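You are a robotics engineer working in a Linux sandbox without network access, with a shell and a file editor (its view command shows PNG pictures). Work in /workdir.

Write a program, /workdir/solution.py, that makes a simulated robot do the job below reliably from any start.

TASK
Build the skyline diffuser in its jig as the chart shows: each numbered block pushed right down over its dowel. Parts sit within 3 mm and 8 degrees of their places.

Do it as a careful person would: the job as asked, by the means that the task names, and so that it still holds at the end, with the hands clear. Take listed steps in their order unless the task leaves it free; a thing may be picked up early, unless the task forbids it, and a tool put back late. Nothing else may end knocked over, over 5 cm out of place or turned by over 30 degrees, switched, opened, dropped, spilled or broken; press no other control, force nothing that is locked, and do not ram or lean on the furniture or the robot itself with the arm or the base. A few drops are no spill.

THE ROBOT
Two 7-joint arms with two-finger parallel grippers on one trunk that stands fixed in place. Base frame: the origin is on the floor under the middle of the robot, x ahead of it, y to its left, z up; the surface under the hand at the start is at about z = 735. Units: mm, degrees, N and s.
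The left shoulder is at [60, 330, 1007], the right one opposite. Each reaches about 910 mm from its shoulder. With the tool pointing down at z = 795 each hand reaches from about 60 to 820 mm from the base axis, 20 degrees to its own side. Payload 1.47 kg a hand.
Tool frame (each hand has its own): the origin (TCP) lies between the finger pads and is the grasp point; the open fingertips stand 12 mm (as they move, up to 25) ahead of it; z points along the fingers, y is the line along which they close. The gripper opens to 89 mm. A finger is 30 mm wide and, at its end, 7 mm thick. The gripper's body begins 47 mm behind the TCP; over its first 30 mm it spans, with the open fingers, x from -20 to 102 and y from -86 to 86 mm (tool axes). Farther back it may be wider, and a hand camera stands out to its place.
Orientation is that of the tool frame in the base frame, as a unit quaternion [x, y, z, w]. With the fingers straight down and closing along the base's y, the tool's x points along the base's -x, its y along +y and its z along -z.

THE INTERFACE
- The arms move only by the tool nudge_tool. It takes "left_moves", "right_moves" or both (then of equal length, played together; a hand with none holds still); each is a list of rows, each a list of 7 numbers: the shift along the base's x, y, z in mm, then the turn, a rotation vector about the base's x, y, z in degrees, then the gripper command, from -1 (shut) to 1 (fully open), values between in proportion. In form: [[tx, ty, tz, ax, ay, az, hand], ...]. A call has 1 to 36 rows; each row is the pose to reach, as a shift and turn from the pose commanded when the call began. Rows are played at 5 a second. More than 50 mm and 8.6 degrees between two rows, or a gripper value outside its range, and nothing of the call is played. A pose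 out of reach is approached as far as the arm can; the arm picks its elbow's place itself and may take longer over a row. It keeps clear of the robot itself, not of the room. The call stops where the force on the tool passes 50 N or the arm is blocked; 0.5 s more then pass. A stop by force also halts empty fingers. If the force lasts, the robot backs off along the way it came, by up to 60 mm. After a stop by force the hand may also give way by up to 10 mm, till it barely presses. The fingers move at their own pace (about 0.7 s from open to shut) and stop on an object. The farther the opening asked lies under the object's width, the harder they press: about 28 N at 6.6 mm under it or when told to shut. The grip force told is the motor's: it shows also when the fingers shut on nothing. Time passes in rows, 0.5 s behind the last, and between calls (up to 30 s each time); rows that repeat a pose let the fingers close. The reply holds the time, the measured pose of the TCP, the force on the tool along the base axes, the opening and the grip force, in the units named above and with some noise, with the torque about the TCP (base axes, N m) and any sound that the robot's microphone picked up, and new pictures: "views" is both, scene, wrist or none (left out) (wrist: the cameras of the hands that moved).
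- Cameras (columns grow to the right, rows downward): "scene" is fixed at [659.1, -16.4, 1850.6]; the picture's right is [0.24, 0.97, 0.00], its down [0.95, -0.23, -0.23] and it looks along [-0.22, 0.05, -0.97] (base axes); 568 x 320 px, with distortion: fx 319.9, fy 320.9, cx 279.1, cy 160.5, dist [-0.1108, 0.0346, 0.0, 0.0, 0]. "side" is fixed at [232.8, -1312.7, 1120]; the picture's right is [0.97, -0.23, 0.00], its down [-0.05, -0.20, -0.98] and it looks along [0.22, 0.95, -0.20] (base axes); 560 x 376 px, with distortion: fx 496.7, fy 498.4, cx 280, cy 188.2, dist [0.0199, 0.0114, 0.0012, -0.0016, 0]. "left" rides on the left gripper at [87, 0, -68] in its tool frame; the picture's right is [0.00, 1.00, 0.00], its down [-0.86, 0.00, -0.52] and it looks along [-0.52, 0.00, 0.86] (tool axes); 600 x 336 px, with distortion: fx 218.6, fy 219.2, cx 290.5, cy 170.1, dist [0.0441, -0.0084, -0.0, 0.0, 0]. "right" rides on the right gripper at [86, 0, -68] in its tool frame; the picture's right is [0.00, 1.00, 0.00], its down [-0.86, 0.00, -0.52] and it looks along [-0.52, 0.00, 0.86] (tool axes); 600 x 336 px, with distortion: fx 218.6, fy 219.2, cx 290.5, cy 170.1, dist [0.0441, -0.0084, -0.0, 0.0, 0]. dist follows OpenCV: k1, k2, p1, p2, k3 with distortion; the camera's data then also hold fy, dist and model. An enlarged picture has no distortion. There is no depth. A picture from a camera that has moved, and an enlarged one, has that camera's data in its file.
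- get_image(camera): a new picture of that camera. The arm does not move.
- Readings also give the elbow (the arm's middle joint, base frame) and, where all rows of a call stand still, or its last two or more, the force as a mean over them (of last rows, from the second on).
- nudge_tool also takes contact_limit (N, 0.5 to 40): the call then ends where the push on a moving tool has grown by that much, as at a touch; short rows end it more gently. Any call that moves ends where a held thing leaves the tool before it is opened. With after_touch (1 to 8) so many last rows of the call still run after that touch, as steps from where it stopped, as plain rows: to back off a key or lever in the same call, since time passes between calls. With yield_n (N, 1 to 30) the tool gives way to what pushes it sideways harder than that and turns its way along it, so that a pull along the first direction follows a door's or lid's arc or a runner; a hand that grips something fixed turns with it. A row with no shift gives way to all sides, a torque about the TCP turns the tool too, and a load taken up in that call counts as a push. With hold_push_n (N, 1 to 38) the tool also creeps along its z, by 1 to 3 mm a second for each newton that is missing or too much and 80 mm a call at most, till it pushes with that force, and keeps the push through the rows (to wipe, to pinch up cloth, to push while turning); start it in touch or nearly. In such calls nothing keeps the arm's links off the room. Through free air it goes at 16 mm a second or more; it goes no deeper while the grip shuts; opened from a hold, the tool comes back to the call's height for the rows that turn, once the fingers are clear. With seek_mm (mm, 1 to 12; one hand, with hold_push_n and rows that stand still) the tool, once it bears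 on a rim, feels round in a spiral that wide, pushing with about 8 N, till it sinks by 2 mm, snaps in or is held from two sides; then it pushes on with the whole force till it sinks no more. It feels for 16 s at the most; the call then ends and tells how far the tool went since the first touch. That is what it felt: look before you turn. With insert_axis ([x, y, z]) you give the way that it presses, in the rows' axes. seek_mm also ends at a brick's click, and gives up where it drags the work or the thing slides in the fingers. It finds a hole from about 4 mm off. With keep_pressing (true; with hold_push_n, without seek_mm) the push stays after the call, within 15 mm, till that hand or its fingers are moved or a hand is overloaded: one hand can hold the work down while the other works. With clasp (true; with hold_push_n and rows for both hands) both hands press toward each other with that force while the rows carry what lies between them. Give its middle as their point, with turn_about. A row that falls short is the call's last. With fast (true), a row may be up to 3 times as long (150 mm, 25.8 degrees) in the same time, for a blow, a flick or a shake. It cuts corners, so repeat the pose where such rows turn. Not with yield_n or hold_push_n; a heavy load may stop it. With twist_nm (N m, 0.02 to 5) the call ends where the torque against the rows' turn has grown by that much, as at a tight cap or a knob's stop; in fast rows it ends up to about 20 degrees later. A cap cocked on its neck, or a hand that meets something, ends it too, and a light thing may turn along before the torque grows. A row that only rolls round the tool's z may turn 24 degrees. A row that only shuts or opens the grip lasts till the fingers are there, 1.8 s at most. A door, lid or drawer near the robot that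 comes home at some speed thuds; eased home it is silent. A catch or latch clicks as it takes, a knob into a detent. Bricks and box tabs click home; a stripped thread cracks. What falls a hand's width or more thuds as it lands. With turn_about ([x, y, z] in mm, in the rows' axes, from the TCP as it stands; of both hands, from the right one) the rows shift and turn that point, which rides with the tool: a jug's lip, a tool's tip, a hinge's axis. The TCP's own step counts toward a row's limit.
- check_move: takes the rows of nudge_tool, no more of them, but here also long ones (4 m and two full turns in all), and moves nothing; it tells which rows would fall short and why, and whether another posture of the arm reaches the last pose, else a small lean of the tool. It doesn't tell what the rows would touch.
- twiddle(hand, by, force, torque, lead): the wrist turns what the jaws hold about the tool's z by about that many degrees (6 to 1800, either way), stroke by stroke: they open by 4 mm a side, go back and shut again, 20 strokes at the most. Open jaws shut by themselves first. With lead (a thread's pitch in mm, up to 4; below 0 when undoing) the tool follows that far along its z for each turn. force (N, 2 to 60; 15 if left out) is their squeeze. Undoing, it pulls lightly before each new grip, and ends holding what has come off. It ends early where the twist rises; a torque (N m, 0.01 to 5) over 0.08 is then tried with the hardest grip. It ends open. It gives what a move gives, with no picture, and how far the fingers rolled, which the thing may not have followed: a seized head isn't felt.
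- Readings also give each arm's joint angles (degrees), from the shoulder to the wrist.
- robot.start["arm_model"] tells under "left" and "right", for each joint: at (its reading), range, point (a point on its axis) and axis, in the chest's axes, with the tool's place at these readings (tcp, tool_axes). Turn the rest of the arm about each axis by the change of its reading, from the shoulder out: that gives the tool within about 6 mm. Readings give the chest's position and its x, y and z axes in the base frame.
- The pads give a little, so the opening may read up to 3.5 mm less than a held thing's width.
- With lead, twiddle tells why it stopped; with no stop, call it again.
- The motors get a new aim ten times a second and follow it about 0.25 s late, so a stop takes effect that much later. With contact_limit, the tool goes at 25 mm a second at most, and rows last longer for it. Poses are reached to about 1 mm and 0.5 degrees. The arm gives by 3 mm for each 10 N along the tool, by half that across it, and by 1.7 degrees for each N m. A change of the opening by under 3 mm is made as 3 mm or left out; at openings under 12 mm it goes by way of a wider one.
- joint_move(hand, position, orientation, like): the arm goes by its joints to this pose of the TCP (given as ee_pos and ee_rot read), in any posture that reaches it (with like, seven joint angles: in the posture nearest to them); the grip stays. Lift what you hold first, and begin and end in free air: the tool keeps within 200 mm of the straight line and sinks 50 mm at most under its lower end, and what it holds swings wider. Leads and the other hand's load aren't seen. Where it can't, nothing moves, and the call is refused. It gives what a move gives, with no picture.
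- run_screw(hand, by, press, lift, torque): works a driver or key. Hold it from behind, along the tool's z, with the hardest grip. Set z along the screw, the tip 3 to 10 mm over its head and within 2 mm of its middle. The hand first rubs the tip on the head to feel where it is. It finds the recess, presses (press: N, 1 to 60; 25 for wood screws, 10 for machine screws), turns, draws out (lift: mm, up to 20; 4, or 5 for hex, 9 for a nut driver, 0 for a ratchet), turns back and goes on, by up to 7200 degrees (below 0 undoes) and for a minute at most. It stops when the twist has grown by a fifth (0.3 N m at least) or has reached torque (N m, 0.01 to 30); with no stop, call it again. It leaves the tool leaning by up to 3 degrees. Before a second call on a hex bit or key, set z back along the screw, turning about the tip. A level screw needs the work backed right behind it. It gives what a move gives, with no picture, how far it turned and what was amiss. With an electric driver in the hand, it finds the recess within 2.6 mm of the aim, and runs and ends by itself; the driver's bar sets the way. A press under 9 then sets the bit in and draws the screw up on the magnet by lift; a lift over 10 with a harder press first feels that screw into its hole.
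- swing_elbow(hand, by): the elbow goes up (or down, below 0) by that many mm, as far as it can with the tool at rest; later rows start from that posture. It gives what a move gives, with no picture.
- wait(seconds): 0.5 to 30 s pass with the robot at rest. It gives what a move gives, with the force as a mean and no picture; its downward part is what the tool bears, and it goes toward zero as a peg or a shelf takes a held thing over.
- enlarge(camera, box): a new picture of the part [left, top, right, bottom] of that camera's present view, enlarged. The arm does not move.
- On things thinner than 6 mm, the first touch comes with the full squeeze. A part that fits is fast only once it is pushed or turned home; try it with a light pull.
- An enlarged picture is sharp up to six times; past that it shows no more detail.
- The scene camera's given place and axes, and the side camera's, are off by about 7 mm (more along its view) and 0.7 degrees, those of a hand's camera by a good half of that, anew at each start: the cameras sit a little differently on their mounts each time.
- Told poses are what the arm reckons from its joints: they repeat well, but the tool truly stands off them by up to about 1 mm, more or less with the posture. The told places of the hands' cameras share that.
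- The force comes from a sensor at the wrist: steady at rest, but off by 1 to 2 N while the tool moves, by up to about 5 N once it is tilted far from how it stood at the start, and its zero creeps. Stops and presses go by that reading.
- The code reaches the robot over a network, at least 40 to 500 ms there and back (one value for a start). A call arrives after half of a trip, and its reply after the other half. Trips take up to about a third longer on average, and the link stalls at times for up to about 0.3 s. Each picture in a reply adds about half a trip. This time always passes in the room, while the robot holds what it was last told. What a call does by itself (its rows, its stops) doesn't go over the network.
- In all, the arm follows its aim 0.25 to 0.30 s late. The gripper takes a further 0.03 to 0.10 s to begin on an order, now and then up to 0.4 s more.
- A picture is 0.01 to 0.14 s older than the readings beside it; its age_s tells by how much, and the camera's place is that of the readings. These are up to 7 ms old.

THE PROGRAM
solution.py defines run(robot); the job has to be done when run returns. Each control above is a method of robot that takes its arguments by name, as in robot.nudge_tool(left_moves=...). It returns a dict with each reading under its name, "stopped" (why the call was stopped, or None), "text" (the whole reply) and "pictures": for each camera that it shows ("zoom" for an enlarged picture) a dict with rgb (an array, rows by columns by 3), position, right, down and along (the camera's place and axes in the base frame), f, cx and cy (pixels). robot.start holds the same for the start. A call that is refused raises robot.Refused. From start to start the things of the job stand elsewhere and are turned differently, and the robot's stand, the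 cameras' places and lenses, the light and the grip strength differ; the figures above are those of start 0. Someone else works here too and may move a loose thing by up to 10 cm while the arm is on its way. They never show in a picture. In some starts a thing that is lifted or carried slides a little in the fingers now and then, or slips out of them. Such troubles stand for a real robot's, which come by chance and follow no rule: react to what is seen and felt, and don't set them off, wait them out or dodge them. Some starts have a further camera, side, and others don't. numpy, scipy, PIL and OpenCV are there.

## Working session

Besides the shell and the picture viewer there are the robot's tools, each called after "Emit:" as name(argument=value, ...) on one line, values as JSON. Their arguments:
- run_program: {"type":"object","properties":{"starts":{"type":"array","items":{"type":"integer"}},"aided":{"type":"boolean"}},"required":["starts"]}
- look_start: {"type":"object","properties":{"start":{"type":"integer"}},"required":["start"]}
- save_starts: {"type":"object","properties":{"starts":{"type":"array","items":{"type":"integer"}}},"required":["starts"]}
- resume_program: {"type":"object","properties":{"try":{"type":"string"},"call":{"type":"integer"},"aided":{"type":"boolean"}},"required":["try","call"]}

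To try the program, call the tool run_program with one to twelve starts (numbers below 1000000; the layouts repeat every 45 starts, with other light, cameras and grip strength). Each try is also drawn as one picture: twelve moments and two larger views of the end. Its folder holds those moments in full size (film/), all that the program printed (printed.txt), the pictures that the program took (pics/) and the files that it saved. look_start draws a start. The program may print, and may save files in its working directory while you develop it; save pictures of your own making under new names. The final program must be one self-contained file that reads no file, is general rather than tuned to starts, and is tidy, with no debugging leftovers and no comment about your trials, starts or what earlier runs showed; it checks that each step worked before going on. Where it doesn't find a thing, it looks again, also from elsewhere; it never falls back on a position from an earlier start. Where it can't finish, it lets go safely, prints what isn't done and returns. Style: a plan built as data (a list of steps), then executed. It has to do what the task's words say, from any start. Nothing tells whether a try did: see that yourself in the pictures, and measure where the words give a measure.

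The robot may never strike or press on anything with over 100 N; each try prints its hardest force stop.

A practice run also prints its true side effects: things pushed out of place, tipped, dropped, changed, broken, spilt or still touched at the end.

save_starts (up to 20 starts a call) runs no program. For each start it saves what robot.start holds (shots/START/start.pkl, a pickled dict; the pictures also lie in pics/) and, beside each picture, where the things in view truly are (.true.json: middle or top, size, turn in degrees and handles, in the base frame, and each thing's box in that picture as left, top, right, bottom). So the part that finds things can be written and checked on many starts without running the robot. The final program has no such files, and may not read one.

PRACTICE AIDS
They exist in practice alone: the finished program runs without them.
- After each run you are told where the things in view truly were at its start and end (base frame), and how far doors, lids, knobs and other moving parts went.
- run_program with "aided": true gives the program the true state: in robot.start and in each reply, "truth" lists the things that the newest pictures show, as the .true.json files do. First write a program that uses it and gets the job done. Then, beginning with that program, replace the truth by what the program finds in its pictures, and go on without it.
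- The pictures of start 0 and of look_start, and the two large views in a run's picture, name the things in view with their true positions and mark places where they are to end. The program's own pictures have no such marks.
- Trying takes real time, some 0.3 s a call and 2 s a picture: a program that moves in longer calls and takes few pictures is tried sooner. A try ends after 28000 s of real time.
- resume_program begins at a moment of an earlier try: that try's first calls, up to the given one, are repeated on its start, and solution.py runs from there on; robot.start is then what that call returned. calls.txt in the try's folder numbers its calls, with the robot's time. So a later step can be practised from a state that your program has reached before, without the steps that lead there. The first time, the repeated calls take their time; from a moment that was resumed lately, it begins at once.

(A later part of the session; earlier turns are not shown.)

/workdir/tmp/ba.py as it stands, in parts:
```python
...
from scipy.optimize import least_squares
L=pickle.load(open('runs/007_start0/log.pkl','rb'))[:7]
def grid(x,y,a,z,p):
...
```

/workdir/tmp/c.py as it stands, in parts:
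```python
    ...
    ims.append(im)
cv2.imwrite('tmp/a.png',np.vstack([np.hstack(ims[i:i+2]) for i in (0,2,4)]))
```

```bash
cd /workdir; df -h . | tail -1; mkdir -p src; cat > src/10_core.py <<'E'
"""Builds the skyline diffuser: each numbered block goes over its dowel, as the chart shows.

Units are mm, degrees and N. A pose is a 4 x 4 matrix in the base frame. A block's own frame
lies in its middle, with z toward its number. The board's frame lies on its top, in the middle
of the dowels, with x away from the brass plate.
"""
import itertools
from collections import namedtuple

import cv2
import numpy as np
from scipy.optimize import least_squares
from scipy.spatial.transform import Rotation

HANDS = ("left", "right")
NUMBERS = range(1, 13)
TABLE = 735.0
BLOCK_WIDTH = 40.0
BOARD_THICKNESS = 12.0
DOWEL_HEIGHT = 12.0
DOWEL_PITCH = 42.0
# Row by row from the back, each from the left: the order in which the chart is read.
DOWELS = np.array([[(1 - row) * DOWEL_PITCH, (1.5 - column) * DOWEL_PITCH, 0.0]
                   for row in range(3) for column in range(4)])
UP = np.array([0.0, 0.0, 1.0])
FULLY_OPEN = 89.0


class Trouble(Exception):
    """A step could not be done."""


# ---------------------------------------------------------------------------- geometry

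def height_of(number):
    return 20.0 + 10.0 * number


def half_size(number):
    return np.array([BLOCK_WIDTH, BLOCK_WIDTH, height_of(number)]) / 2


def frame(position=(0, 0, 0), turn=(0, 0, 0)):
    """The pose with this position and rotation vector."""
    pose = np.eye(4)
    pose[:3, :3] = Rotation.from_rotvec(np.array(turn, float), degrees=True).as_matrix()
    pose[:3, 3] = position
    return pose


def turn_of(matrix):
    return Rotation.from_matrix(matrix[..., :3, :3]).as_rotvec(degrees=True)


def apply(pose, points):
    return np.asarray(points, float) @ pose[:3, :3].T + pose[:3, 3]


def inverse(pose):
    return np.linalg.inv(pose)


def shifted(pose, shift):
    moved = np.array(pose)
    moved[..., :3, 3] += shift
    return moved


def at_height(pose, z):
    return shifted(pose, UP * (z - pose[2, 3]))


def length(vectors):
    return np.linalg.norm(vectors, axis=-1)


def unit(vectors):
    return vectors / np.maximum(length(vectors), 1e-9)[..., None]


def wrap(angle, period=360.0):
    return (angle + period / 2) % period - period / 2


def bearing(vectors):
    return np.degrees(np.arctan2(vectors[..., 1], vectors[..., 0]))


def lean_of(pose):
    """How far the z of a pose leans from the vertical."""
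    return np.degrees(np.arccos(np.clip(pose[2, 2], -1, 1)))


def difference(a, b):
    """Distance and angle between two poses."""
    return length(a[:3, 3] - b[:3, 3]), length(turn_of(a @ inverse(b)))


FINGERS_DOWN = frame(turn=(180, 0, 0))


def tool_pose(position, heading, tilt):
    """Fingers down and camera toward `heading`; a tilt swings the fingers toward the camera."""
    return frame(position, UP * heading) @ FINGERS_DOWN @ frame(turn=(0, tilt, 0))


def heading_of(poses):
    """The turn of tool poses about the vertical, whatever their tilt."""
    quaternion = Rotation.from_matrix((poses @ FINGERS_DOWN)[..., :3, :3]).as_quat()
    return wrap(2 * np.degrees(np.arctan2(quaternion[..., 2], quaternion[..., 3])))


# ---------------------------------------------------------------------------- the arms

class Stopped(Trouble):
    """A move through free air ended early."""


class Arm:
    """One arm with its gripper. It keeps track of the pose that it was last told."""

    def __init__(self, robot, side):
        self.robot, self.side = robot, side
        self.sign = 1 if side == "left" else -1
        self.shoulder = np.add(robot.start["chest position"],
                               robot.start["arm_model"][side]["point"][0])
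        self.note(robot.start)
        self.aim = self.pose
        self.opening = self.width
        self.lens = robot.start["pictures"][side]
        self.mount = inverse(self.pose) @ camera_pose(self.lens)
        self.mount_error = np.eye(4)

    def note(self, reply):
        self.pose = frame(reply[self.side + "_ee_pos"])
        self.pose[:3, :3] = Rotation.from_quat(reply[self.side + "_ee_rot"]).as_matrix()
        self.width = reply[self.side + "_gripper_width"]
        self.force = np.array(reply[self.side + "_ft_force"])
        self.roll = self.sign * reply[self.side + "_joint angles"][6]

    def outward(self, poses):
        return bearing(poses[..., :3, 3] - self.shoulder)

    def twist(self, poses):
        """The camera's side against the arm's own direction: about the last joint's angle."""
        return wrap(heading_of(poses) - self.outward(poses))

    def line(self, start, end, pace):
        """Poses from start to end, `pace` apart, that keep off the end stop of the last joint."""
        headings = [self.outward(pose) + self.twist(pose) for pose in (start, end)]
        if abs(self.twist(start)) > 150:
            headings[0] += 360 * round((self.roll - self.twist(start)) / 360)
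        if difference(start, end)[1] < 30:
            headings[1] = headings[0] + wrap(headings[1] - headings[0])
        ends = [np.r_[pose[:3, 3], heading, turn_of(inverse(tool_pose(0, heading, 0)) @ pose)]
                for pose, heading in zip((start, end), headings)]
        change = ends[1] - ends[0]
        turn = abs(change[3]) + length(change[4:]) * (length(change[4:]) > 0)
        count = int(np.ceil(max(length(change[:3]) / pace, turn / 7.5, 1)))
        return [tool_pose(v[:3], v[3], 0) @ frame(turn=v[4:])
                for v in np.linspace(ends[0], ends[1], count + 1)[1:]]

    def route(self, corners, pace=40):
        """Poses from the present aim through the corners, with a pause at each."""
        poses = []
        for start, end in zip([self.aim] + corners, corners):
            if max(difference(start, end)) > 0.05:
                poses += self.line(start, end, pace) + [end]
        return poses or [corners[-1]]

    def rows(self, poses):
        grip = float(np.clip(2 * self.opening / FULLY_OPEN - 1, -1, 1))
        return {self.side + "_moves": [
            [*(pose[:3, 3] - self.aim[:3, 3]).tolist(),
             *turn_of(pose @ inverse(self.aim)).tolist(), grip] for pose in poses]}

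    def play(self, poses, **options):
        """Goes through the poses. Returns why the robot stopped short, or None."""
        while poses:
            batch = list(itertools.takewhile(lambda pose: difference(pose, self.aim)[1] < 160,
                                             poses[:36]))
            poses = poses[len(batch):]
            reply = self.robot.nudge_tool(**self.rows(batch), views="none", **options)
            self.note(reply)
            if reply["stopped"]:
                self.aim = self.pose
                return reply["stopped"]
            self.aim = batch[-1]
        return None

    def go(self, *corners, pace=40):
        """Moves through free air."""
        stopped = self.play(self.route(list(corners), pace))
        off, angle = difference(self.pose, self.aim)
        if stopped or off > 4 or angle > 3:
            self.aim = self.pose
            raise Stopped(stopped or f"the {self.side} hand fell short by {off:.0f} mm")
        error = self.pose @ inverse(self.aim)
        self.aim = frame(0.7 * self.aim[:3, 3] + 0.3 * self.pose[:3, 3], 0.3 * turn_of(error)) \
            @ shifted(self.aim, -self.aim[:3, 3])

    def set_opening(self, opening):
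        self.opening = opening
        self.play([self.aim] * 2)
E
cat > src/20_view.py <<'E'


# ---------------------------------------------------------------------------- pictures

def camera_pose(picture):
    u, _, v = np.linalg.svd(np.column_stack([picture[axis] for axis in ("right", "down", "along")]))
    pose = frame(picture["position"])
    pose[:3, :3] = u @ v
    return pose


class View:
    """A picture without distortion, and where its camera stood."""

    def __init__(self, picture, mount_error=np.eye(4)):
        self.rgb = np.ascontiguousarray(picture["rgb"])
        self.f, self.middle = picture["f"], np.array([picture["cx"], picture["cy"]])
        self.told = camera_pose(picture)
        self.pose = self.told @ mount_error

    @property
    def eye(self):
        return self.pose[:3, 3]

    def project(self, points, pose=None):
        seen = apply(inverse(self.pose if pose is None else pose), points)
        return self.middle + self.f * seen[..., :2] / np.maximum(seen[..., 2:], 1e-3)

    def rays(self, pixels):
        flat = (np.asarray(pixels, float) - self.middle) / self.f
        return flat @ self.pose[:3, :2].T + self.pose[:3, 2]

    def on_level(self, pixels, z):
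        rays = self.rays(pixels)
        return self.eye + rays * (z - self.eye[2]) / rays[..., 2:]

    def shows(self, points, margin=2):
        pixels = self.project(points)
        return ((pixels > margin) & (pixels < np.array(self.rgb.shape[1::-1]) - 1 - margin)).all(-1)


def sample(image, pixels):
    """The image's values at a two-dimensional array of pixels."""
    pixels = np.asarray(pixels, np.float32)
    return cv2.remap(image, pixels[..., 0], pixels[..., 1], cv2.INTER_LINEAR,
                     borderMode=cv2.BORDER_REPLICATE)


def photograph(arm, around=None):
    """A picture by the hand's camera, of all that it sees or enlarged about some points."""
    rows, columns = arm.lens["rgb"].shape[:2]
    box = np.array([0, 0, columns, rows])
    if around is not None:
        pixels = View(arm.lens).project(around, arm.pose @ arm.mount).reshape(-1, 2)
        middle = (pixels.min(0) + pixels.max(0)) / 2
        half = np.maximum(np.ptp(pixels, axis=0) / 2 + 6, 28)
        middle = np.clip(middle, 28, box[2:] - 28)
        box = np.clip(np.r_[middle - half, middle + half], 0, np.tile(box[2:], 2))
    reply = arm.robot.enlarge(camera=arm.side, box=[int(edge) for edge in box])
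    return View(reply["pictures"]["zoom"], arm.mount_error)
E
cat > dev/logwrap.py <<'E'


import pickle as _pickle, traceback as _tb, time as _time
class _Log:
    def __init__(s,robot):
        s._r=robot;s.start=robot.start;s.Refused=robot.Refused;s.log=[('start',{},s._slim(robot.start,True))];s.cpu=_time.process_time()
    def _slim(s,r,keep=False):
        r=dict(r)
        if not keep: r['pictures']={k:dict(p,rgb=None) for k,p in r.get('pictures',{}).items()}
        return r
    def __getattr__(s,name):
        def call(**kw):
            try: r=getattr(s._r,name)(**kw)
            except s._r.Refused as e:
                s.log.append((name,kw,('refused',str(e))));print('REFUSED',name,e);raise
            s.log.append((name,kw,s._slim(r)));return r
        return call
_run=run
def run(robot):
    L=_Log(robot)
    try: _run(L)
    finally:
        _pickle.dump(L.log,open('log.pkl','wb'))
        print('cpu %.0f s, calls %d'%(_time.process_time()-L.cpu,len(L.log)))
E
cat > dev/e4.py <<'E'

def run(robot):
    arms=[Arm(robot,s) for s in HANDS]
    for a in arms:
        a.go(at_height(a.aim,max(1060,a.aim[2,3])),tool_pose((480,a.sign*300,1060),0,31))
    T={}
    for a in arms:
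        r=robot.enlarge(camera=a.side,box=[0,0,600,336])
        for t in r['truth']: T[t['name']]=t
    r=robot.enlarge(camera='scene',box=[0,0,568,320])
    for t in r['truth']: T[t['name']]=t
    B=np.array(T['diffuser board']['centre'])+[10,0,6]
    cube=np.array(list(itertools.product((-1,1),(-1,1),(0,))))
    for a in arms: a.go(tool_pose((330,a.sign*430,1080),0,15))
    for a in arms:
        def look(cam,head,tilt,around):
            P=tool_pose((0,0,0),head,tilt);P=shifted(P,np.array(cam)-(P@a.mount)[:3,3])
            try: a.go(P)
            except Stopped as e: print('STOP',e,P[:3,3],head,tilt)
            return photograph(a,around)
        s=a.sign
        out=float(bearing(B-a.shoulder))
        for dx,dy,z,head,tilt in ((-110,0,1050,out,45),(20,s*110,1030,out+s*60,20),(-20,-s*20,1050,out-s*50,35),(0,0,1020,0,25)):
            look(B*[1,1,0]+[dx,dy,z],head,tilt,B+cube*[85,85,0])
        for dx,dy in ((-90,280),(60,280)):
            look(B*[1,1,0]+[dx,s*dy,1150],0,31,B*[1,1,0]+[dx,s*dy,800]+cube*[120,200,0])
        if s<0:
            look(B*[1,1,0]+[-50,-200,1100],0,55,B*[1,1,0]+[230,-220,868]+cube*[130,200,0])
        a.go(tool_pose((330,a.sign*430,1080),0,15))
E
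cat src/10_core.py src/20_view.py dev/e4.py dev/logwrap.py > solution.py
```

```text
/dev/vda        252G  1.6G   80G   2% /
```

Emit:
run_program(starts=[2,10,19], aided=true)

```text
start 2: the program crashed; ended at 17 s after 7 calls; force stops 0; side effects: none; picture: runs/009_start2/film.png
truly, at the start (base frame, mm): birch diffuser block middle [670.0, 458.0, 790.0], turned 3.0 degrees; birch diffuser block middle [676.0, 258.0, 750.0], turned 130.0 degrees; walnut diffuser block middle [557.0, 147.0, 785.0], turned -113.0 degrees; cherry diffuser block middle [592.0, -147.0, 755.0], turned 23.0 degrees; oak diffuser block middle [613.0, -238.0, 780.0], turned -30.0 degrees; oak diffuser block middle [614.0, -327.0, 760.0], turned 20.0 degrees; oak diffuser block middle [737.0, 406.0, 800.0], turned 168.0 degrees; walnut diffuser block middle [778.0, 300.0, 805.0], turned -32.0 degrees; cherry diffuser block middle [751.0, 215.0, 795.0], turned -178.0 degrees; birch diffuser block middle [744.0, -112.0, 770.0], turned 166.0 degrees; walnut diffuser block middle [758.0, -229.0, 765.0], turned 168.0 degrees; cherry diffuser block middle [759.0, -307.0, 775.0], turned -120.0 degrees; diffuser board middle [705.0, 30.0, 747.0], turned -90.0 degrees
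truly, at the end (base frame, mm): birch diffuser block middle [670.0, 458.0, 790.0], turned 3.0 degrees; birch diffuser block middle [676.0, 258.0, 750.0], turned 130.0 degrees; walnut diffuser block middle [557.0, 147.0, 785.0], turned -113.0 degrees; cherry diffuser block middle [592.0, -147.0, 755.0], turned 23.0 degrees; oak diffuser block middle [613.0, -238.0, 780.0], turned -30.0 degrees; oak diffuser block middle [614.0, -327.0, 760.0], turned 20.0 degrees; oak diffuser block middle [737.0, 406.0, 800.0], turned 168.0 degrees; walnut diffuser block middle [778.0, 300.0, 805.0], turned -32.0 degrees; cherry diffuser block middle [751.0, 215.0, 795.0], turned -178.0 degrees; birch diffuser block middle [744.0, -112.0, 770.0], turned 166.0 degrees; walnut diffuser block middle [758.0, -229.0, 765.0], turned 168.0 degrees; cherry diffuser block middle [759.0, -307.0, 775.0], turned -120.0 degrees
cpu 0 s, calls 8
Traceback (most recent call last):
  File "solution.py", line 314, in run
    try: _run(L)
         ~~~~^^^
  File "solution.py", line 276, in run
    B=np.array(T['diffuser board']['centre'])+[10,0,6]
               ~^^^^^^^^^^^^^^^^^^
KeyError: 'diffuser board'

start 10: the program ran to its end; ended at 65 s after 37 calls; force stops 0; side effects: none; picture: runs/009_start10/film.png
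truly, at the start (base frame, mm): birch diffuser block middle [563.0, 203.0, 790.0], turned -91.0 degrees; birch diffuser block middle [423.0, 91.0, 750.0], turned -87.0 degrees; walnut diffuser block middle [332.0, 6.0, 785.0], turned -121.0 degrees; cherry diffuser block middle [478.0, -365.0, 755.0], turned -177.0 degrees; oak diffuser block middle [432.0, -438.0, 780.0], turned -126.0 degrees; oak diffuser block middle [332.0, -518.0, 760.0], turned -72.0 degrees; oak diffuser block middle [642.0, 88.0, 800.0], turned -106.0 degrees; walnut diffuser block middle [515.0, 81.0, 805.0], turned -88.0 degrees; cherry diffuser block middle [502.0, 17.0, 795.0], turned -33.0 degrees; birch diffuser block middle [580.0, -312.0, 770.0], turned -89.0 degrees; walnut diffuser block middle [545.0, -434.0, 765.0], turned 82.0 degrees; cherry diffuser block middle [544.0, -516.0, 775.0], turned -150.0 degrees; diffuser board middle [505.0, -170.0, 747.0], turned -90.0 degrees; leaflet middle [791.0, 70.0, 868.0], turned 90.0 degrees; diffuser chart middle [739.0, -444.0, 868.0], turned -98.0 degrees
truly, at the end (base frame, mm): birch diffuser block middle [563.0, 203.0, 790.0], turned -91.0 degrees; birch diffuser block middle [423.0, 91.0, 750.0], turned -87.0 degrees; walnut diffuser block middle [332.0, 6.0, 785.0], turned -121.0 degrees; cherry diffuser block middle [478.0, -365.0, 755.0], turned -177.0 degrees; oak diffuser block middle [432.0, -438.0, 780.0], turned -126.0 degrees; oak diffuser block middle [332.0, -518.0, 760.0], turned -72.0 degrees; oak diffuser block middle [642.0, 88.0, 800.0], turned -106.0 degrees; walnut diffuser block middle [515.0, 81.0, 805.0], turned -88.0 degrees; cherry diffuser block middle [502.0, 17.0, 795.0], turned -33.0 degrees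; birch diffuser block middle [580.0, -312.0, 770.0], turned -89.0 degrees; walnut diffuser block middle [545.0, -434.0, 765.0], turned 82.0 degrees; cherry diffuser block middle [544.0, -516.0, 775.0], turned -150.0 degrees
cpu 0 s, calls 38

start 19: the program ran to its end; ended at 74 s after 37 calls; force stops 0; side effects: none; picture: runs/009_start19/film.png
truly, at the start (base frame, mm): birch diffuser block middle [623.0, 135.0, 790.0], turned 79.0 degrees; birch diffuser block middle [551.0, -6.0, 750.0], turned 158.0 degrees; walnut diffuser block middle [503.0, -132.0, 785.0], turned -28.0 degrees; cherry diffuser block middle [496.0, -230.0, 755.0], turned 66.0 degrees; oak diffuser block middle [652.0, -337.0, 780.0], turned -57.0 degrees; oak diffuser block middle [524.0, -479.0, 760.0], turned 55.0 degrees; oak diffuser block middle [733.0, 152.0, 800.0], turned -19.0 degrees; walnut diffuser block middle [751.0, 82.0, 805.0], turned 167.0 degrees; cherry diffuser block middle [667.0, 55.0, 795.0], turned 148.0 degrees; birch diffuser block middle [634.0, -424.0, 770.0], turned -175.0 degrees; walnut diffuser block middle [717.0, -410.0, 765.0], turned -68.0 degrees; cherry diffuser block middle [690.0, -562.0, 775.0], turned -155.0 degrees; diffuser board middle [655.0, -170.0, 747.0], turned -90.0 degrees
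truly, at the end (base frame, mm): birch diffuser block middle [623.0, 135.0, 790.0], turned 79.0 degrees; birch diffuser block middle [551.0, -6.0, 750.0], turned 158.0 degrees; walnut diffuser block middle [503.0, -132.0, 785.0], turned -28.0 degrees; cherry diffuser block middle [496.0, -230.0, 755.0], turned 66.0 degrees; oak diffuser block middle [652.0, -337.0, 780.0], turned -57.0 degrees; oak diffuser block middle [524.0, -479.0, 760.0], turned 55.0 degrees; oak diffuser block middle [733.0, 152.0, 800.0], turned -19.0 degrees; walnut diffuser block middle [751.0, 82.0, 805.0], turned 167.0 degrees; cherry diffuser block middle [667.0, 55.0, 795.0], turned 148.0 degrees; birch diffuser block middle [634.0, -424.0, 770.0], turned -175.0 degrees; walnut diffuser block middle [717.0, -410.0, 765.0], turned -68.0 degrees; cherry diffuser block middle [690.0, -562.0, 775.0], turned -155.0 degrees
cpu 0 s, calls 38
```

```bash
cd /workdir; cat > dev/util.py <<'E'
import sys,glob,pickle,json,os,numpy as np,cv2
def load(run):
    """log entries with pictures filled in"""
    L=pickle.load(open(run+'/log.pkl','rb'))
    files=[f for f in sorted(glob.glob(run+'/pics/*.png')) if not os.path.basename(f).startswith('000_')]
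    files.sort(key=lambda f:int(os.path.basename(f).split('_')[0]))
    i=0
    for name,kw,r in L[1:]:
        if isinstance(r,dict):
            for k,p in r['pictures'].items():
                p['file']=files[i];i+=1
    assert i==len(files),(i,len(files))
    return L
def pic(p):
    return dict(p,rgb=cv2.imread(p['file'])[:,:,::-1].copy()) if p.get('rgb') is None else p
def sheet(ims,out='tmp/a.png',cols=3,size=(600,336),labels=None):
    o=[]
    for i,im in enumerate(ims):
        im=cv2.resize(np.ascontiguousarray(im[:,:,::-1]),size,interpolation=cv2.INTER_AREA);cv2.putText(im,str(labels[i] if labels else i),(3,15),0,.5,(0,0,255));o.append(im)
    while len(o)%cols:o.append(o[0]*0)
    cv2.imwrite(out,np.vstack([np.hstack(o[i:i+cols]) for i in range(0,len(o),cols)]))
def src(*names):
    g={'__name__':'sol'}
    exec(compile(''.join(open(f).read() for f in sorted(glob.glob('/workdir/src/*.py'))),'/workdir/tmp/all.py','exec'),g)
    open('/workdir/tmp/all.py','w').write(''.join(open(f).read() for f in sorted(glob.glob('/workdir/src/*.py'))))
    return g
if __name__=='__main__':
    L=load(sys.argv[1]);P=[(i,p) for i,(n,k,r) in enumerate(L) if i and isinstance(r,dict) for p in r['pictures'].values()]
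    a=int(sys.argv[2]) if len(sys.argv)>2 else 0;b=int(sys.argv[3]) if len(sys.argv)>3 else 999
    P=[x for x in P if a<=x[0]<=b]
    sheet([pic(p)['rgb'] for i,p in P],cols=4,size=(450,252),labels=[i for i,p in P])
E
python3 dev/util.py runs/009_start19; sed -i "s/    T={}/    T={t['name']:t for t in robot.start['truth']}/" dev/e4.py; cat src/10_core.py src/20_view.py dev/e4.py dev/logwrap.py > solution.py
```

```text
(no output)
```

View /workdir/tmp/a.png

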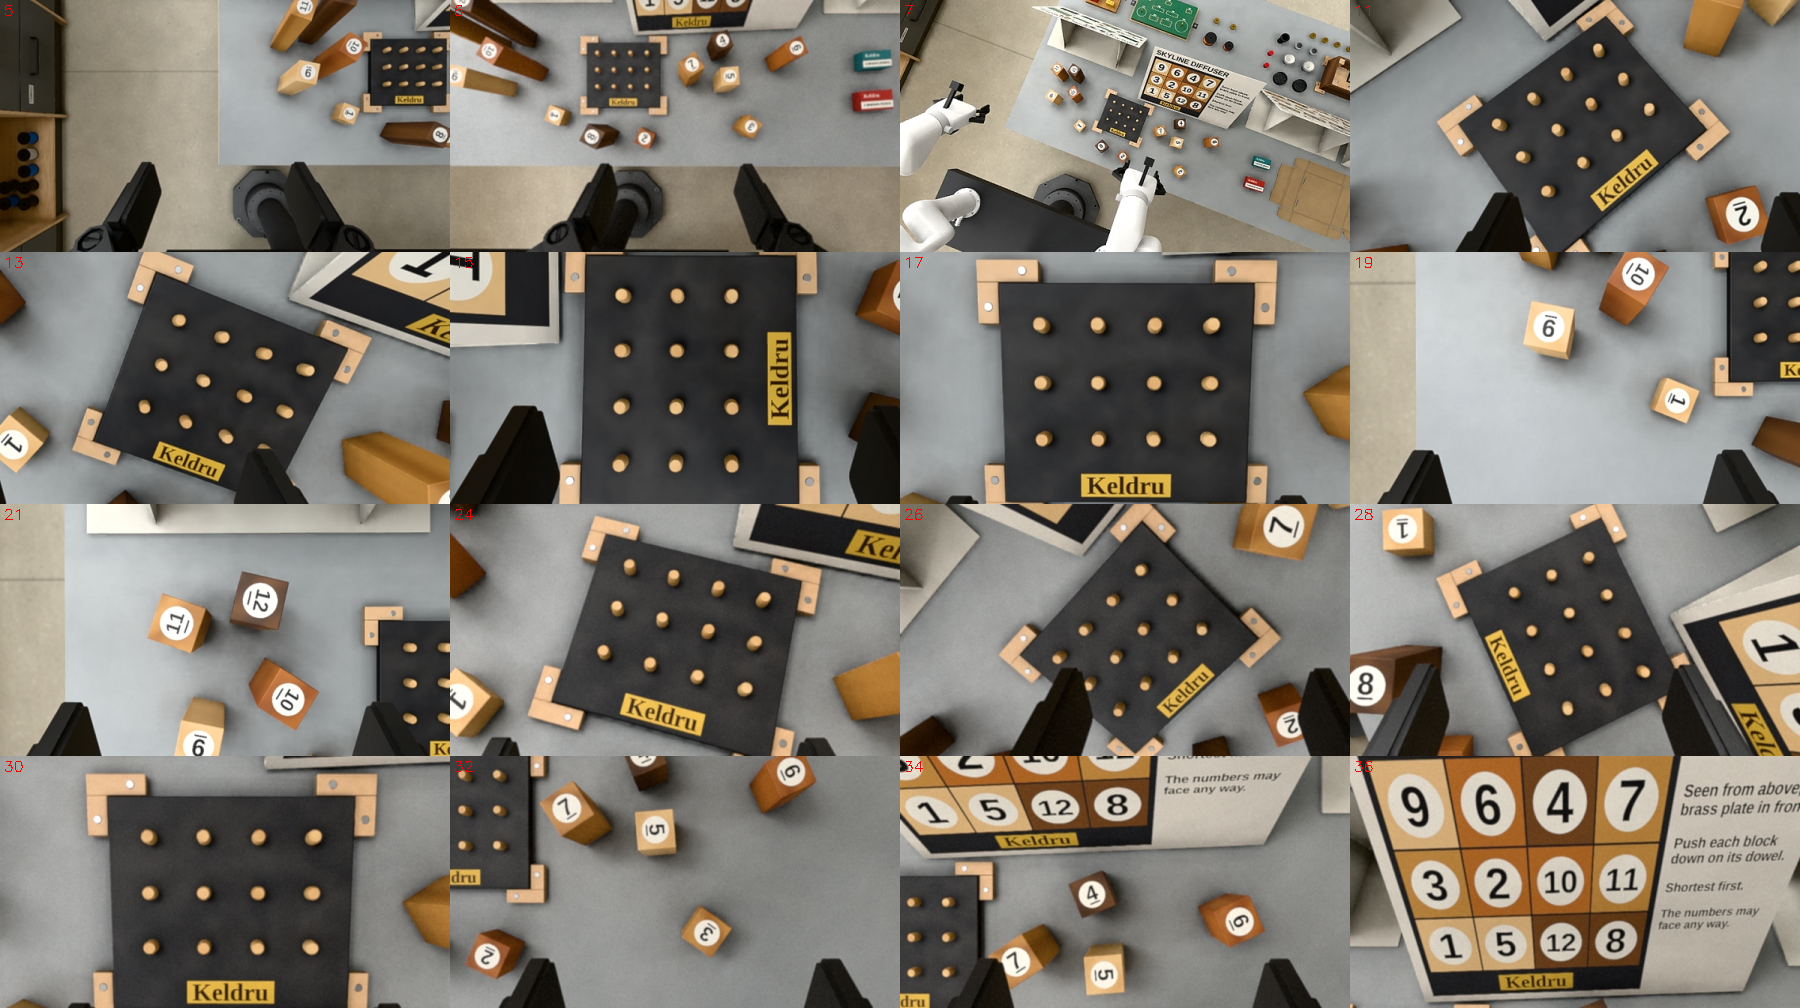

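Emit:
run_program(starts=[2,7,15,26,27,31,42], aided=true)

```text
start 2: the program ran to its end; ended at 70 s after 37 calls; force stops 0; side effects: none; picture: runs/010_start2/film.png
truly, at the start (base frame, mm): birch diffuser block middle [670.0, 458.0, 790.0], turned 3.0 degrees; birch diffuser block middle [676.0, 258.0, 750.0], turned 130.0 degrees; walnut diffuser block middle [557.0, 147.0, 785.0], turned -113.0 degrees; cherry diffuser block middle [592.0, -147.0, 755.0], turned 23.0 degrees; oak diffuser block middle [613.0, -238.0, 780.0], turned -30.0 degrees; oak diffuser block middle [614.0, -327.0, 760.0], turned 20.0 degrees; oak diffuser block middle [737.0, 406.0, 800.0], turned 168.0 degrees; walnut diffuser block middle [778.0, 300.0, 805.0], turned -32.0 degrees; cherry diffuser block middle [751.0, 215.0, 795.0], turned -178.0 degrees; birch diffuser block middle [744.0, -112.0, 770.0], turned 166.0 degrees; walnut diffuser block middle [758.0, -229.0, 765.0], turned 168.0 degrees; cherry diffuser block middle [759.0, -307.0, 775.0], turned -120.0 degrees; diffuser board middle [705.0, 30.0, 747.0], turned -90.0 degrees
truly, at the end (base frame, mm): birch diffuser block middle [670.0, 458.0, 790.0], turned 3.0 degrees; birch diffuser block middle [676.0, 258.0, 750.0], turned 130.0 degrees; walnut diffuser block middle [557.0, 147.0, 785.0], turned -113.0 degrees; cherry diffuser block middle [592.0, -147.0, 755.0], turned 23.0 degrees; oak diffuser block middle [613.0, -238.0, 780.0], turned -30.0 degrees; oak diffuser block middle [614.0, -327.0, 760.0], turned 20.0 degrees; oak diffuser block middle [737.0, 406.0, 800.0], turned 168.0 degrees; walnut diffuser block middle [778.0, 300.0, 805.0], turned -32.0 degrees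; cherry diffuser block middle [751.0, 215.0, 795.0], turned -178.0 degrees; birch diffuser block middle [744.0, -112.0, 770.0], turned 166.0 degrees; walnut diffuser block middle [758.0, -229.0, 765.0], turned 168.0 degrees; cherry diffuser block middle [759.0, -307.0, 775.0], turned -120.0 degrees
cpu 0 s, calls 38

start 7: the program ran to its end; ended at 68 s after 37 calls; force stops 0; side effects: none; picture: runs/010_start7/film.png
truly, at the start (base frame, mm): birch diffuser block middle [450.0, 235.0, 790.0], turned 104.0 degrees; birch diffuser block middle [487.0, 106.0, 750.0], turned 66.0 degrees; walnut diffuser block middle [462.0, -11.0, 785.0], turned -90.0 degrees; cherry diffuser block middle [587.0, -204.0, 755.0], turned -13.0 degrees; oak diffuser block middle [466.0, -225.0, 780.0], turned -8.0 degrees; oak diffuser block middle [659.0, -356.0, 760.0], turned -148.0 degrees; oak diffuser block middle [594.0, 212.0, 800.0], turned 136.0 degrees; walnut diffuser block middle [618.0, 124.0, 805.0], turned 164.0 degrees; cherry diffuser block middle [699.0, 168.0, 795.0], turned -80.0 degrees; birch diffuser block middle [682.0, -214.0, 770.0], turned -89.0 degrees; walnut diffuser block middle [573.0, -341.0, 765.0], turned -110.0 degrees; cherry diffuser block middle [657.0, -439.0, 775.0], turned -69.0 degrees; binding post pack middle [540.0, -705.0, 746.0], turned -86.0 degrees; brown spares box right front ear middle [468.0, -876.0, 736.0], turned to -0.0 degrees (shut 90.0, open 0.0); spike pack middle [640.0, -705.0, 746.0], turned -86.0 degrees; brown spares box inner wall middle [585.0, -819.0, 736.0], turned to -0.0 degrees (shut 90.0, open 0.0)
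truly, at the end (base frame, mm): birch diffuser block middle [450.0, 235.0, 790.0], turned 104.0 degrees; birch diffuser block middle [487.0, 106.0, 750.0], turned 66.0 degrees; walnut diffuser block middle [462.0, -11.0, 785.0], turned -90.0 degrees; cherry diffuser block middle [587.0, -204.0, 755.0], turned -13.0 degrees; oak diffuser block middle [466.0, -225.0, 780.0], turned -8.0 degrees; oak diffuser block middle [659.0, -356.0, 760.0], turned -148.0 degrees; oak diffuser block middle [594.0, 212.0, 800.0], turned 136.0 degrees; walnut diffuser block middle [618.0, 124.0, 805.0], turned 164.0 degrees; cherry diffuser block middle [699.0, 168.0, 795.0], turned -80.0 degrees; birch diffuser block middle [682.0, -214.0, 770.0], turned -89.0 degrees; walnut diffuser block middle [573.0, -341.0, 765.0], turned -110.0 degrees; cherry diffuser block middle [657.0, -439.0, 775.0], turned -69.0 degrees
truly, parts that move: brown spares box right front ear turns from 90 (shut) to 0 (open) degrees: -0 at the start, -0 to -0 on the way, -0 at the end; brown spares box inner wall turns from 90 (shut) to 0 (open) degrees: -0 at the start, -0 to -0 on the way, -0 at the end
cpu 0 s, calls 38

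start 15: the program ran to its end; ended at 67 s after 37 calls; force stops 0; side effects: none; picture: runs/010_start15/film.png
truly, at the start (base frame, mm): birch diffuser block middle [437.0, 205.0, 790.0], turned 49.0 degrees; birch diffuser block middle [601.0, 239.0, 750.0], turned -58.0 degrees; walnut diffuser block middle [541.0, 133.0, 785.0], turned -110.0 degrees; cherry diffuser block middle [589.0, -166.0, 755.0], turned 0.0 degrees; oak diffuser block middle [484.0, -273.0, 780.0], turned -117.0 degrees; oak diffuser block middle [547.0, -381.0, 760.0], turned 82.0 degrees; oak diffuser block middle [699.0, 318.0, 800.0], turned 71.0 degrees; walnut diffuser block middle [671.0, 200.0, 805.0], turned 13.0 degrees; cherry diffuser block middle [711.0, 134.0, 795.0], turned -85.0 degrees; birch diffuser block middle [675.0, -160.0, 770.0], turned -85.0 degrees; walnut diffuser block middle [619.0, -326.0, 765.0], turned 82.0 degrees; cherry diffuser block middle [557.0, -293.0, 775.0], turned -101.0 degrees; diffuser board middle [605.0, -20.0, 747.0], turned -90.0 degrees
truly, at the end (base frame, mm): birch diffuser block middle [437.0, 205.0, 790.0], turned 49.0 degrees; birch diffuser block middle [601.0, 239.0, 750.0], turned -58.0 degrees; walnut diffuser block middle [541.0, 133.0, 785.0], turned -110.0 degrees; cherry diffuser block middle [589.0, -166.0, 755.0], turned 0.0 degrees; oak diffuser block middle [484.0, -273.0, 780.0], turned -117.0 degrees; oak diffuser block middle [547.0, -381.0, 760.0], turned 82.0 degrees; oak diffuser block middle [699.0, 318.0, 800.0], turned 71.0 degrees; walnut diffuser block middle [671.0, 200.0, 805.0], turned 13.0 degrees; cherry diffuser block middle [711.0, 134.0, 795.0], turned -85.0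 degrees; birch diffuser block middle [675.0, -160.0, 770.0], turned -85.0 degrees; walnut diffuser block middle [619.0, -326.0, 765.0], turned 82.0 degrees; cherry diffuser block middle [557.0, -293.0, 775.0], turned -101.0 degrees
cpu 0 s, calls 38

start 26: the program crashed; ended at 17 s after 7 calls; force stops 0; side effects: none; picture: runs/010_start26/film.png
truly, at the start (base frame, mm): birch diffuser block middle [633.0, 383.0, 790.0], turned -111.0 degrees; birch diffuser block middle [515.0, 251.0, 750.0], turned -63.0 degrees; walnut diffuser block middle [621.0, 130.0, 785.0], turned -31.0 degrees; cherry diffuser block middle [528.0, -156.0, 755.0], turned -153.0 degrees; oak diffuser block middle [605.0, -264.0, 780.0], turned 137.0 degrees; oak diffuser block middle [554.0, -353.0, 760.0], turned -82.0 degrees; oak diffuser block middle [698.0, 300.0, 800.0], turned 135.0 degrees; walnut diffuser block middle [713.0, 119.0, 805.0], turned -77.0 degrees; cherry diffuser block middle [770.0, 240.0, 795.0], turned -99.0 degrees; birch diffuser block middle [721.0, -178.0, 770.0], turned 86.0 degrees; walnut diffuser block middle [734.0, -259.0, 765.0], turned -92.0 degrees; cherry diffuser block middle [725.0, -335.0, 775.0], turned 168.0 degrees; binding post pack middle [590.0, -655.0, 746.0], turned -86.0 degrees; brown spares box right front ear middle [518.0, -826.0, 736.0], turned to -0.0 degrees (shut 90.0, open 0.0)
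truly, at the end (base frame, mm): birch diffuser block middle [633.0, 383.0, 790.0], turned -111.0 degrees; birch diffuser block middle [515.0, 251.0, 750.0], turned -63.0 degrees; walnut diffuser block middle [621.0, 130.0, 785.0], turned -31.0 degrees; cherry diffuser block middle [528.0, -156.0, 755.0], turned -153.0 degrees; oak diffuser block middle [605.0, -264.0, 780.0], turned 137.0 degrees; oak diffuser block middle [554.0, -353.0, 760.0], turned -82.0 degrees; oak diffuser block middle [698.0, 300.0, 800.0], turned 135.0 degrees; walnut diffuser block middle [713.0, 119.0, 805.0], turned -77.0 degrees; cherry diffuser block middle [770.0, 240.0, 795.0], turned -99.0 degrees; birch diffuser block middle [721.0, -178.0, 770.0], turned 86.0 degrees; walnut diffuser block middle [734.0, -259.0, 765.0], turned -92.0 degrees; cherry diffuser block middle [725.0, -335.0, 775.0], turned 168.0 degrees
truly, parts that move: brown spares box right front ear turns from 90 (shut) to 0 (open) degrees: -0 at the start, -0 to -0 on the way, -0 at the end
cpu 0 s, calls 8
Traceback (most recent call last):
  File "solution.py", line 314, in run
    try: _run(L)
         ~~~~^^^
  File "solution.py", line 276, in run
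    B=np.array(T['diffuser board']['centre'])+[10,0,6]
               ~^^^^^^^^^^^^^^^^^^
KeyError: 'diffuser board'

start 27: the program ran to its end; ended at 73 s after 37 calls; force stops 0; side effects: none; picture: runs/010_start27/film.png
truly, at the start (base frame, mm): birch diffuser block middle [530.0, 320.0, 790.0], turned -66.0 degrees; birch diffuser block middle [635.0, 262.0, 750.0], turned -89.0 degrees; walnut diffuser block middle [598.0, 166.0, 785.0], turned -80.0 degrees; cherry diffuser block middle [629.0, -176.0, 755.0], turned 179.0 degrees; oak diffuser block middle [530.0, -167.0, 780.0], turned -122.0 degrees; oak diffuser block middle [750.0, -382.0, 760.0], turned -56.0 degrees; oak diffuser block middle [744.0, 318.0, 800.0], turned -69.0 degrees; walnut diffuser block middle [720.0, 148.0, 805.0], turned -94.0 degrees; cherry diffuser block middle [837.0, 74.0, 795.0], turned -13.0 degrees; birch diffuser block middle [766.0, -196.0, 770.0], turned 52.0 degrees; walnut diffuser block middle [804.0, -297.0, 765.0], turned -125.0 degrees; cherry diffuser block middle [660.0, -296.0, 775.0], turned 84.0 degrees; diffuser board middle [705.0, -20.0, 747.0], turned -90.0 degrees
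truly, at the end (base frame, mm): birch diffuser block middle [530.0, 320.0, 790.0], turned -66.0 degrees; birch diffuser block middle [635.0, 262.0, 750.0], turned -89.0 degrees; walnut diffuser block middle [598.0, 166.0, 785.0], turned -80.0 degrees; cherry diffuser block middle [629.0, -176.0, 755.0], turned 179.0 degrees; oak diffuser block middle [530.0, -167.0, 780.0], turned -122.0 degrees; oak diffuser block middle [750.0, -382.0, 760.0], turned -56.0 degrees; oak diffuser block middle [744.0, 318.0, 800.0], turned -69.0 degrees; walnut diffuser block middle [720.0, 148.0, 805.0], turned -94.0 degrees; cherry diffuser block middle [837.0, 74.0, 795.0], turned -13.0 degrees; birch diffuser block middle [766.0, -196.0, 770.0], turned 52.0 degrees; walnut diffuser block middle [804.0, -297.0, 765.0], turned -125.0 degrees; cherry diffuser block middle [660.0, -296.0, 775.0], turned 84.0 degrees
cpu 0 s, calls 38

start 31: the program ran to its end; ended at 68 s after 37 calls; force stops 0; side effects: none; picture: runs/010_start31/film.png
truly, at the start (base frame, mm): birch diffuser block middle [440.0, 335.0, 790.0], turned 10.0 degrees; birch diffuser block middle [427.0, 252.0, 750.0], turned -65.0 degrees; walnut diffuser block middle [380.0, 180.0, 785.0], turned 42.0 degrees; cherry diffuser block middle [410.0, -129.0, 755.0], turned 23.0 degrees; oak diffuser block middle [456.0, -205.0, 780.0], turned -146.0 degrees; oak diffuser block middle [433.0, -327.0, 760.0], turned -155.0 degrees; oak diffuser block middle [617.0, 295.0, 800.0], turned -51.0 degrees; walnut diffuser block middle [527.0, 131.0, 805.0], turned -96.0 degrees; cherry diffuser block middle [627.0, 121.0, 795.0], turned 41.0 degrees; birch diffuser block middle [600.0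, -178.0, 770.0], turned -92.0 degrees; walnut diffuser block middle [576.0, -250.0, 765.0], turned -96.0 degrees; cherry diffuser block middle [509.0, -342.0, 775.0], turned -2.0 degrees; diffuser board middle [555.0, -20.0, 747.0], turned -90.0 degrees; diffuser chart middle [828.0, -241.0, 868.0], turned -78.0 degrees; leaflet middle [841.0, 220.0, 868.0], turned 90.0 degrees
truly, at the end (base frame, mm): birch diffuser block middle [440.0, 335.0, 790.0], turned 10.0 degrees; birch diffuser block middle [427.0, 252.0, 750.0], turned -65.0 degrees; walnut diffuser block middle [380.0, 180.0, 785.0], turned 42.0 degrees; cherry diffuser block middle [410.0, -129.0, 755.0], turned 23.0 degrees; oak diffuser block middle [456.0, -205.0, 780.0], turned -146.0 degrees; oak diffuser block middle [433.0, -327.0, 760.0], turned -155.0 degrees; oak diffuser block middle [617.0, 295.0, 800.0], turned -51.0 degrees; walnut diffuser block middle [527.0, 131.0, 805.0], turned -96.0 degrees; cherry diffuser block middle [627.0, 121.0, 795.0], turned 41.0 degrees; birch diffuser block middle [600.0, -178.0, 770.0], turned -92.0 degrees; walnut diffuser block middle [576.0, -250.0, 765.0], turned -96.0 degrees; cherry diffuser block middle [509.0, -342.0, 775.0], turned -2.0 degrees; binding post pack middle [490.0, -655.0, 746.0], turned -86.0 degrees
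cpu 0 s, calls 38

start 42: the program ran to its end; ended at 65 s after 37 calls; force stops 0; side effects: none; picture: runs/010_start42/film.png
truly, at the start (base frame, mm): birch diffuser block middle [518.0, 216.0, 790.0], turned -148.0 degrees; birch diffuser block middle [535.0, 50.0, 750.0], turned -133.0 degrees; walnut diffuser block middle [528.0, -27.0, 785.0], turned -136.0 degrees; cherry diffuser block middle [545.0, -364.0, 755.0], turned -37.0 degrees; oak diffuser block middle [658.0, -502.0, 780.0], turned -109.0 degrees; oak diffuser block middle [654.0, -587.0, 760.0], turned 30.0 degrees; oak diffuser block middle [710.0, 240.0, 800.0], turned 68.0 degrees; walnut diffuser block middle [785.0, 67.0, 805.0], turned -125.0 degrees; cherry diffuser block middle [674.0, 24.0, 795.0], turned -152.0 degrees; birch diffuser block middle [714.0, -342.0, 770.0], turned 117.0 degrees; walnut diffuser block middle [729.0, -411.0, 765.0], turned -104.0 degrees; cherry diffuser block middle [753.0, -558.0, 775.0], turned -180.0 degrees
truly, at the end (base frame, mm): birch diffuser block middle [518.0, 216.0, 790.0], turned -148.0 degrees; birch diffuser block middle [535.0, 50.0, 750.0], turned -133.0 degrees; walnut diffuser block middle [528.0, -27.0, 785.0], turned -136.0 degrees; cherry diffuser block middle [545.0, -364.0, 755.0], turned -37.0 degrees; oak diffuser block middle [658.0, -502.0, 780.0], turned -109.0 degrees; oak diffuser block middle [654.0, -587.0, 760.0], turned 30.0 degrees; oak diffuser block middle [710.0, 240.0, 800.0], turned 68.0 degrees; walnut diffuser block middle [785.0, 67.0, 805.0], turned -125.0 degrees; cherry diffuser block middle [674.0, 24.0, 795.0], turned -152.0 degrees; birch diffuser block middle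 [714.0, -342.0, 770.0], turned 117.0 degrees; walnut diffuser block middle [729.0, -411.0, 765.0], turned -104.0 degrees; cherry diffuser block middle [753.0, -558.0, 775.0], turned -180.0 degrees
cpu 0 s, calls 38
```

```bash
cd /workdir; cat > src/30_board.py <<'E'


# ---------------------------------------------------------------------------- the board

DOWEL_MIDDLES = DOWELS + UP * 5.7


def dowel_spots(view):
    """Pixels of the small bright things on a dark ground, at the size that dowels have."""
    level = TABLE + BOARD_THICKNESS + DOWEL_MIDDLES[0, 2]
    x, y = np.meshgrid(np.arange(150, 1000, 0.7), np.arange(-750, 750, 0.7))
    ground = np.dstack([x, y, np.full(x.shape, level)])
    red = sample(view.rgb[..., 0], view.project(ground))
    behind = cv2.morphologyEx(red, cv2.MORPH_OPEN, np.ones((29, 29), np.uint8)).astype(float)
    peak = cv2.dilate(red, np.ones((21, 21), np.uint8)).astype(float)
    bright = (red > 0.72 * behind + 0.28 * peak) & (peak > 1.8 * behind + 20)
    _, _, stats, middles = cv2.connectedComponentsWithStats(bright.astype(np.uint8))
    area, width, depth = (stats[:, [4, 2, 3]] * [0.49, 0.7, 0.7]).T
    fits = (area > 45) & (area < 300) & (area > 0.5 * width * depth) & (abs(width - depth) < 14)
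    spots = np.column_stack([middles[fits] * 0.7 + [150, -750], np.full(fits.sum(), level)])
    return spots[view.shows(spots, 7 * view.f / (view.eye[2] - level))]


def match_dowels(spots, board, reach):
    """For each dowel its nearest spot, and whether that is within reach."""
    apart = length(apply(board, DOWEL_MIDDLES)[:, None, :2] - spots[:, :2])
    return spots[apart.argmin(1)], apart.min(1) < reach


def find_board(view):
    """The board's rough pose from its twelve dowels and its brass plate, or None."""
    spots = dowel_spots(view)
    for a, b in itertools.permutations(spots, 2):
        if abs(length(a - b) - 3 * DOWEL_PITCH) > 7:
            continue
        board = frame((a + b) / 2 * [1, 1, 0] + UP * (TABLE + BOARD_THICKNESS),
                      UP * (bearing(a - b) - 90))
        plate = apply(board, [[(x, y, 0) for x in range(-82, -73, 2) for y in range(-28, 29, 4)]])
        if match_dowels(spots, board, 5)[1].sum() >= 11 and view.shows(plate).all():
            red, _, blue = sample(view.rgb, view.project(plate))[0].mean(0)
            if red > 1.6 * blue + 10:
                return board
    return None


def calibrate(views, board):
    """Fits a hand camera's true seat, and the board as that hand reckons it, to views of it."""
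    sightings = []
    for view in views:
        spots, rough = dowel_spots(view), find_board(view)
        if rough is not None and difference(rough, board)[0] < 40:
            nearest, found = match_dowels(spots, rough, 5)
            sightings.append((view, DOWEL_MIDDLES[found], view.project(nearest[found])))
    if len(sightings) < 4:
        return None

    def unpack(values):
        return frame(values[:3], values[3:6]), board @ frame(values[6:9], UP * values[9])

    def misses(values):
        mount_error, fitted = unpack(values)
        sways = values[10:].reshape(-1, 3)
        pixels = [view.project(apply(fitted, dowels) + sway, view.told @ mount_error) - seen
                  for (view, dowels, seen), sway in zip(sightings, sways)]
        return np.r_[np.concatenate(pixels).ravel() / 0.25, values[:3] / 3, values[3:6] / 0.35,
                     values[8] / 0.5, sways.ravel() / 0.35]

    fit = least_squares(misses, np.zeros(10 + 3 * len(sightings)))
    fit = least_squares(misses, fit.x, loss="soft_l1")
    calibrate.info = (len(sightings), np.median(abs(fit.fun)), fit.x[10:].reshape(-1,3))
    return unpack(fit.x) if np.median(abs(fit.fun)) < 2 else None
E
cat > tmp/t1.py <<'E'
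import sys;sys.path.insert(0,'dev')
from util import *
globals().update(src())
import time
np.set_printoptions(suppress=True,precision=2,linewidth=200)
for run in sorted(glob.glob('runs/009*')+glob.glob('runs/010*')):
    L=load(run)
    if len(L)<30: continue
    E=[(k['camera'],View(pic(r['pictures']['zoom'])),r) for n,k,r in L if n=='enlarge']
    B=[t for c,v,r in E for t in r['truth'] if 'board' in t['name']][0]['centre']
    t=time.time();f=[find_board(v) for c,v,r in E[:3]]
    print(run,B,[None if b is None else (b[:2,3]-B[:2]-[10,0]).round() for b in f],'%.1f'%(time.time()-t))
    b=[b for b in f if b is not None][0]
    for h in HANDS:
        V=[v for c,v,r in E[3:] if c==h][:4]
        o=calibrate(V,b)
        if o is None: print('   fail',[(len(dowel_spots(v)),find_board(v) is not None) for v in V]);continue
        print('   ',h,o[0][:3,3],turn_of(o[0]),'board',o[1][:3,3]-B-[10,0,0],turn_of(o[1])[2].round(2),calibrate.info[1].round(2),calibrate.info[2].std(0))
E
python3 tmp/t1.py
```

```text
runs/009_start10 [505.0, -170.0, 747.0] [None, array([-0.,  9.]), None] 0.6
    left [-1.2   1.13 -4.58] [0.01 0.16 0.05] board [ 0.2   0.12 -0.02] 0.12 0.46 [0.29 0.48 0.17]
    right [ 0.31 -4.15  1.34] [-0.45  0.92  0.07] board [ 1.59 -0.09  0.29] -0.21 0.47 [0.4  0.16 0.18]
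runs/009_start19 [655.0, -170.0, 747.0] [array([2., 0.]), array([-4., -5.]), array([9., 9.])] 0.4
    left [-1.93 -1.18 -3.63] [-0.11  0.25 -0.01] board [1.46 0.34 0.08] 0.02 0.31 [0.39 0.45 0.18]
    right [ -2.79  -4.03 -11.83] [-0.   -0.22 -0.12] board [1.38 0.58 0.17] 0.03 0.37 [0.44 0.29 0.29]
runs/010_start15 [605.0, -20.0, 747.0] [array([-0., -6.]), array([3., 2.]), array([-1., -9.])] 0.4
    left [-4.56 -2.07  2.72] [0.31 0.24 0.17] board [0.62 0.51 0.22] 0.09 0.39 [0.29 0.41 0.28]
    right [-2.07 -3.12 -5.18] [-0.44  0.14  0.5 ] board [ 1.64 -1.06  0.04] -0.7 0.55 [0.13 0.53 0.6 ]
runs/010_start2 [705.0, 30.0, 747.0] [array([ 2., -0.]), array([-5.,  5.]), array([12.,  8.])] 0.5
    left [-2.69 -1.01  0.78] [-0.12  0.68 -0.21] board [ 0.41 -1.21  0.29] 0.09 0.39 [0.62 0.29 0.22]
    right [-1.86 -7.01 -1.64] [-0.07  0.51  0.2 ] board [0.37 0.33 0.13] -0.09 0.42 [0.35 0.36 0.3 ]
runs/010_start27 [705.0, -20.0, 747.0] [array([-0., -0.]), array([0., 6.]), array([ 3., 12.])] 0.4
    left [ 0.74 -0.12 -0.15] [0.23 0.33 0.12] board [-0.81 -0.51  0.21] -0.23 0.41 [0.57 0.45 0.24]
    right [-1.26 -1.01  1.19] [0.17 0.33 0.15] board [0.59 0.03 0.25] 0.07 0.49 [0.29 0.23 0.35]
runs/010_start31 [555.0, -20.0, 747.0] [array([  0., -11.]), array([1., 9.]), array([9., 5.])] 0.4
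    left [-6.22  0.11  3.83] [ 0.17  0.31 -0.06] board [-0.01 -0.25  0.22] -0.1 0.44 [0.52 0.48 0.16]
    right [ 2.31 -1.49  2.73] [-0.44  0.27  0.25] board [ 0.48 -0.24  0.23] -0.07 0.51 [0.36 0.34 0.25]
runs/010_start42 [655.0, -170.0, 747.0] [array([2., 0.]), array([5., 5.]), array([-1.,  7.])] 0.6
    left [1.7  2.43 0.96] [ 0.22  0.44 -0.35] board [ 0.86 -0.09  0.31] -0.01 0.52 [0.49 0.29 0.32]
    right [-0.95 -0.43  0.87] [0.03 0.47 0.08] board [2.64 1.33 0.22] 0.05 0.58 [0.41 0.17 0.38]
runs/010_start7 [605.0, -70.0, 747.0] [array([9., 0.]), array([2., 7.]), array([ 22., -16.])] 0.4
    left [0.01 1.98 0.05] [-0.01  0.2   0.66] board [0.81 0.11 0.13] 0.1 0.32 [0.43 0.42 0.18]
    right [-0.81 -3.34  3.71] [-0.14  0.25 -0.15] board [1.2  0.14 0.24] 0.06 0.26 [0.29 0.32 0.08]
```

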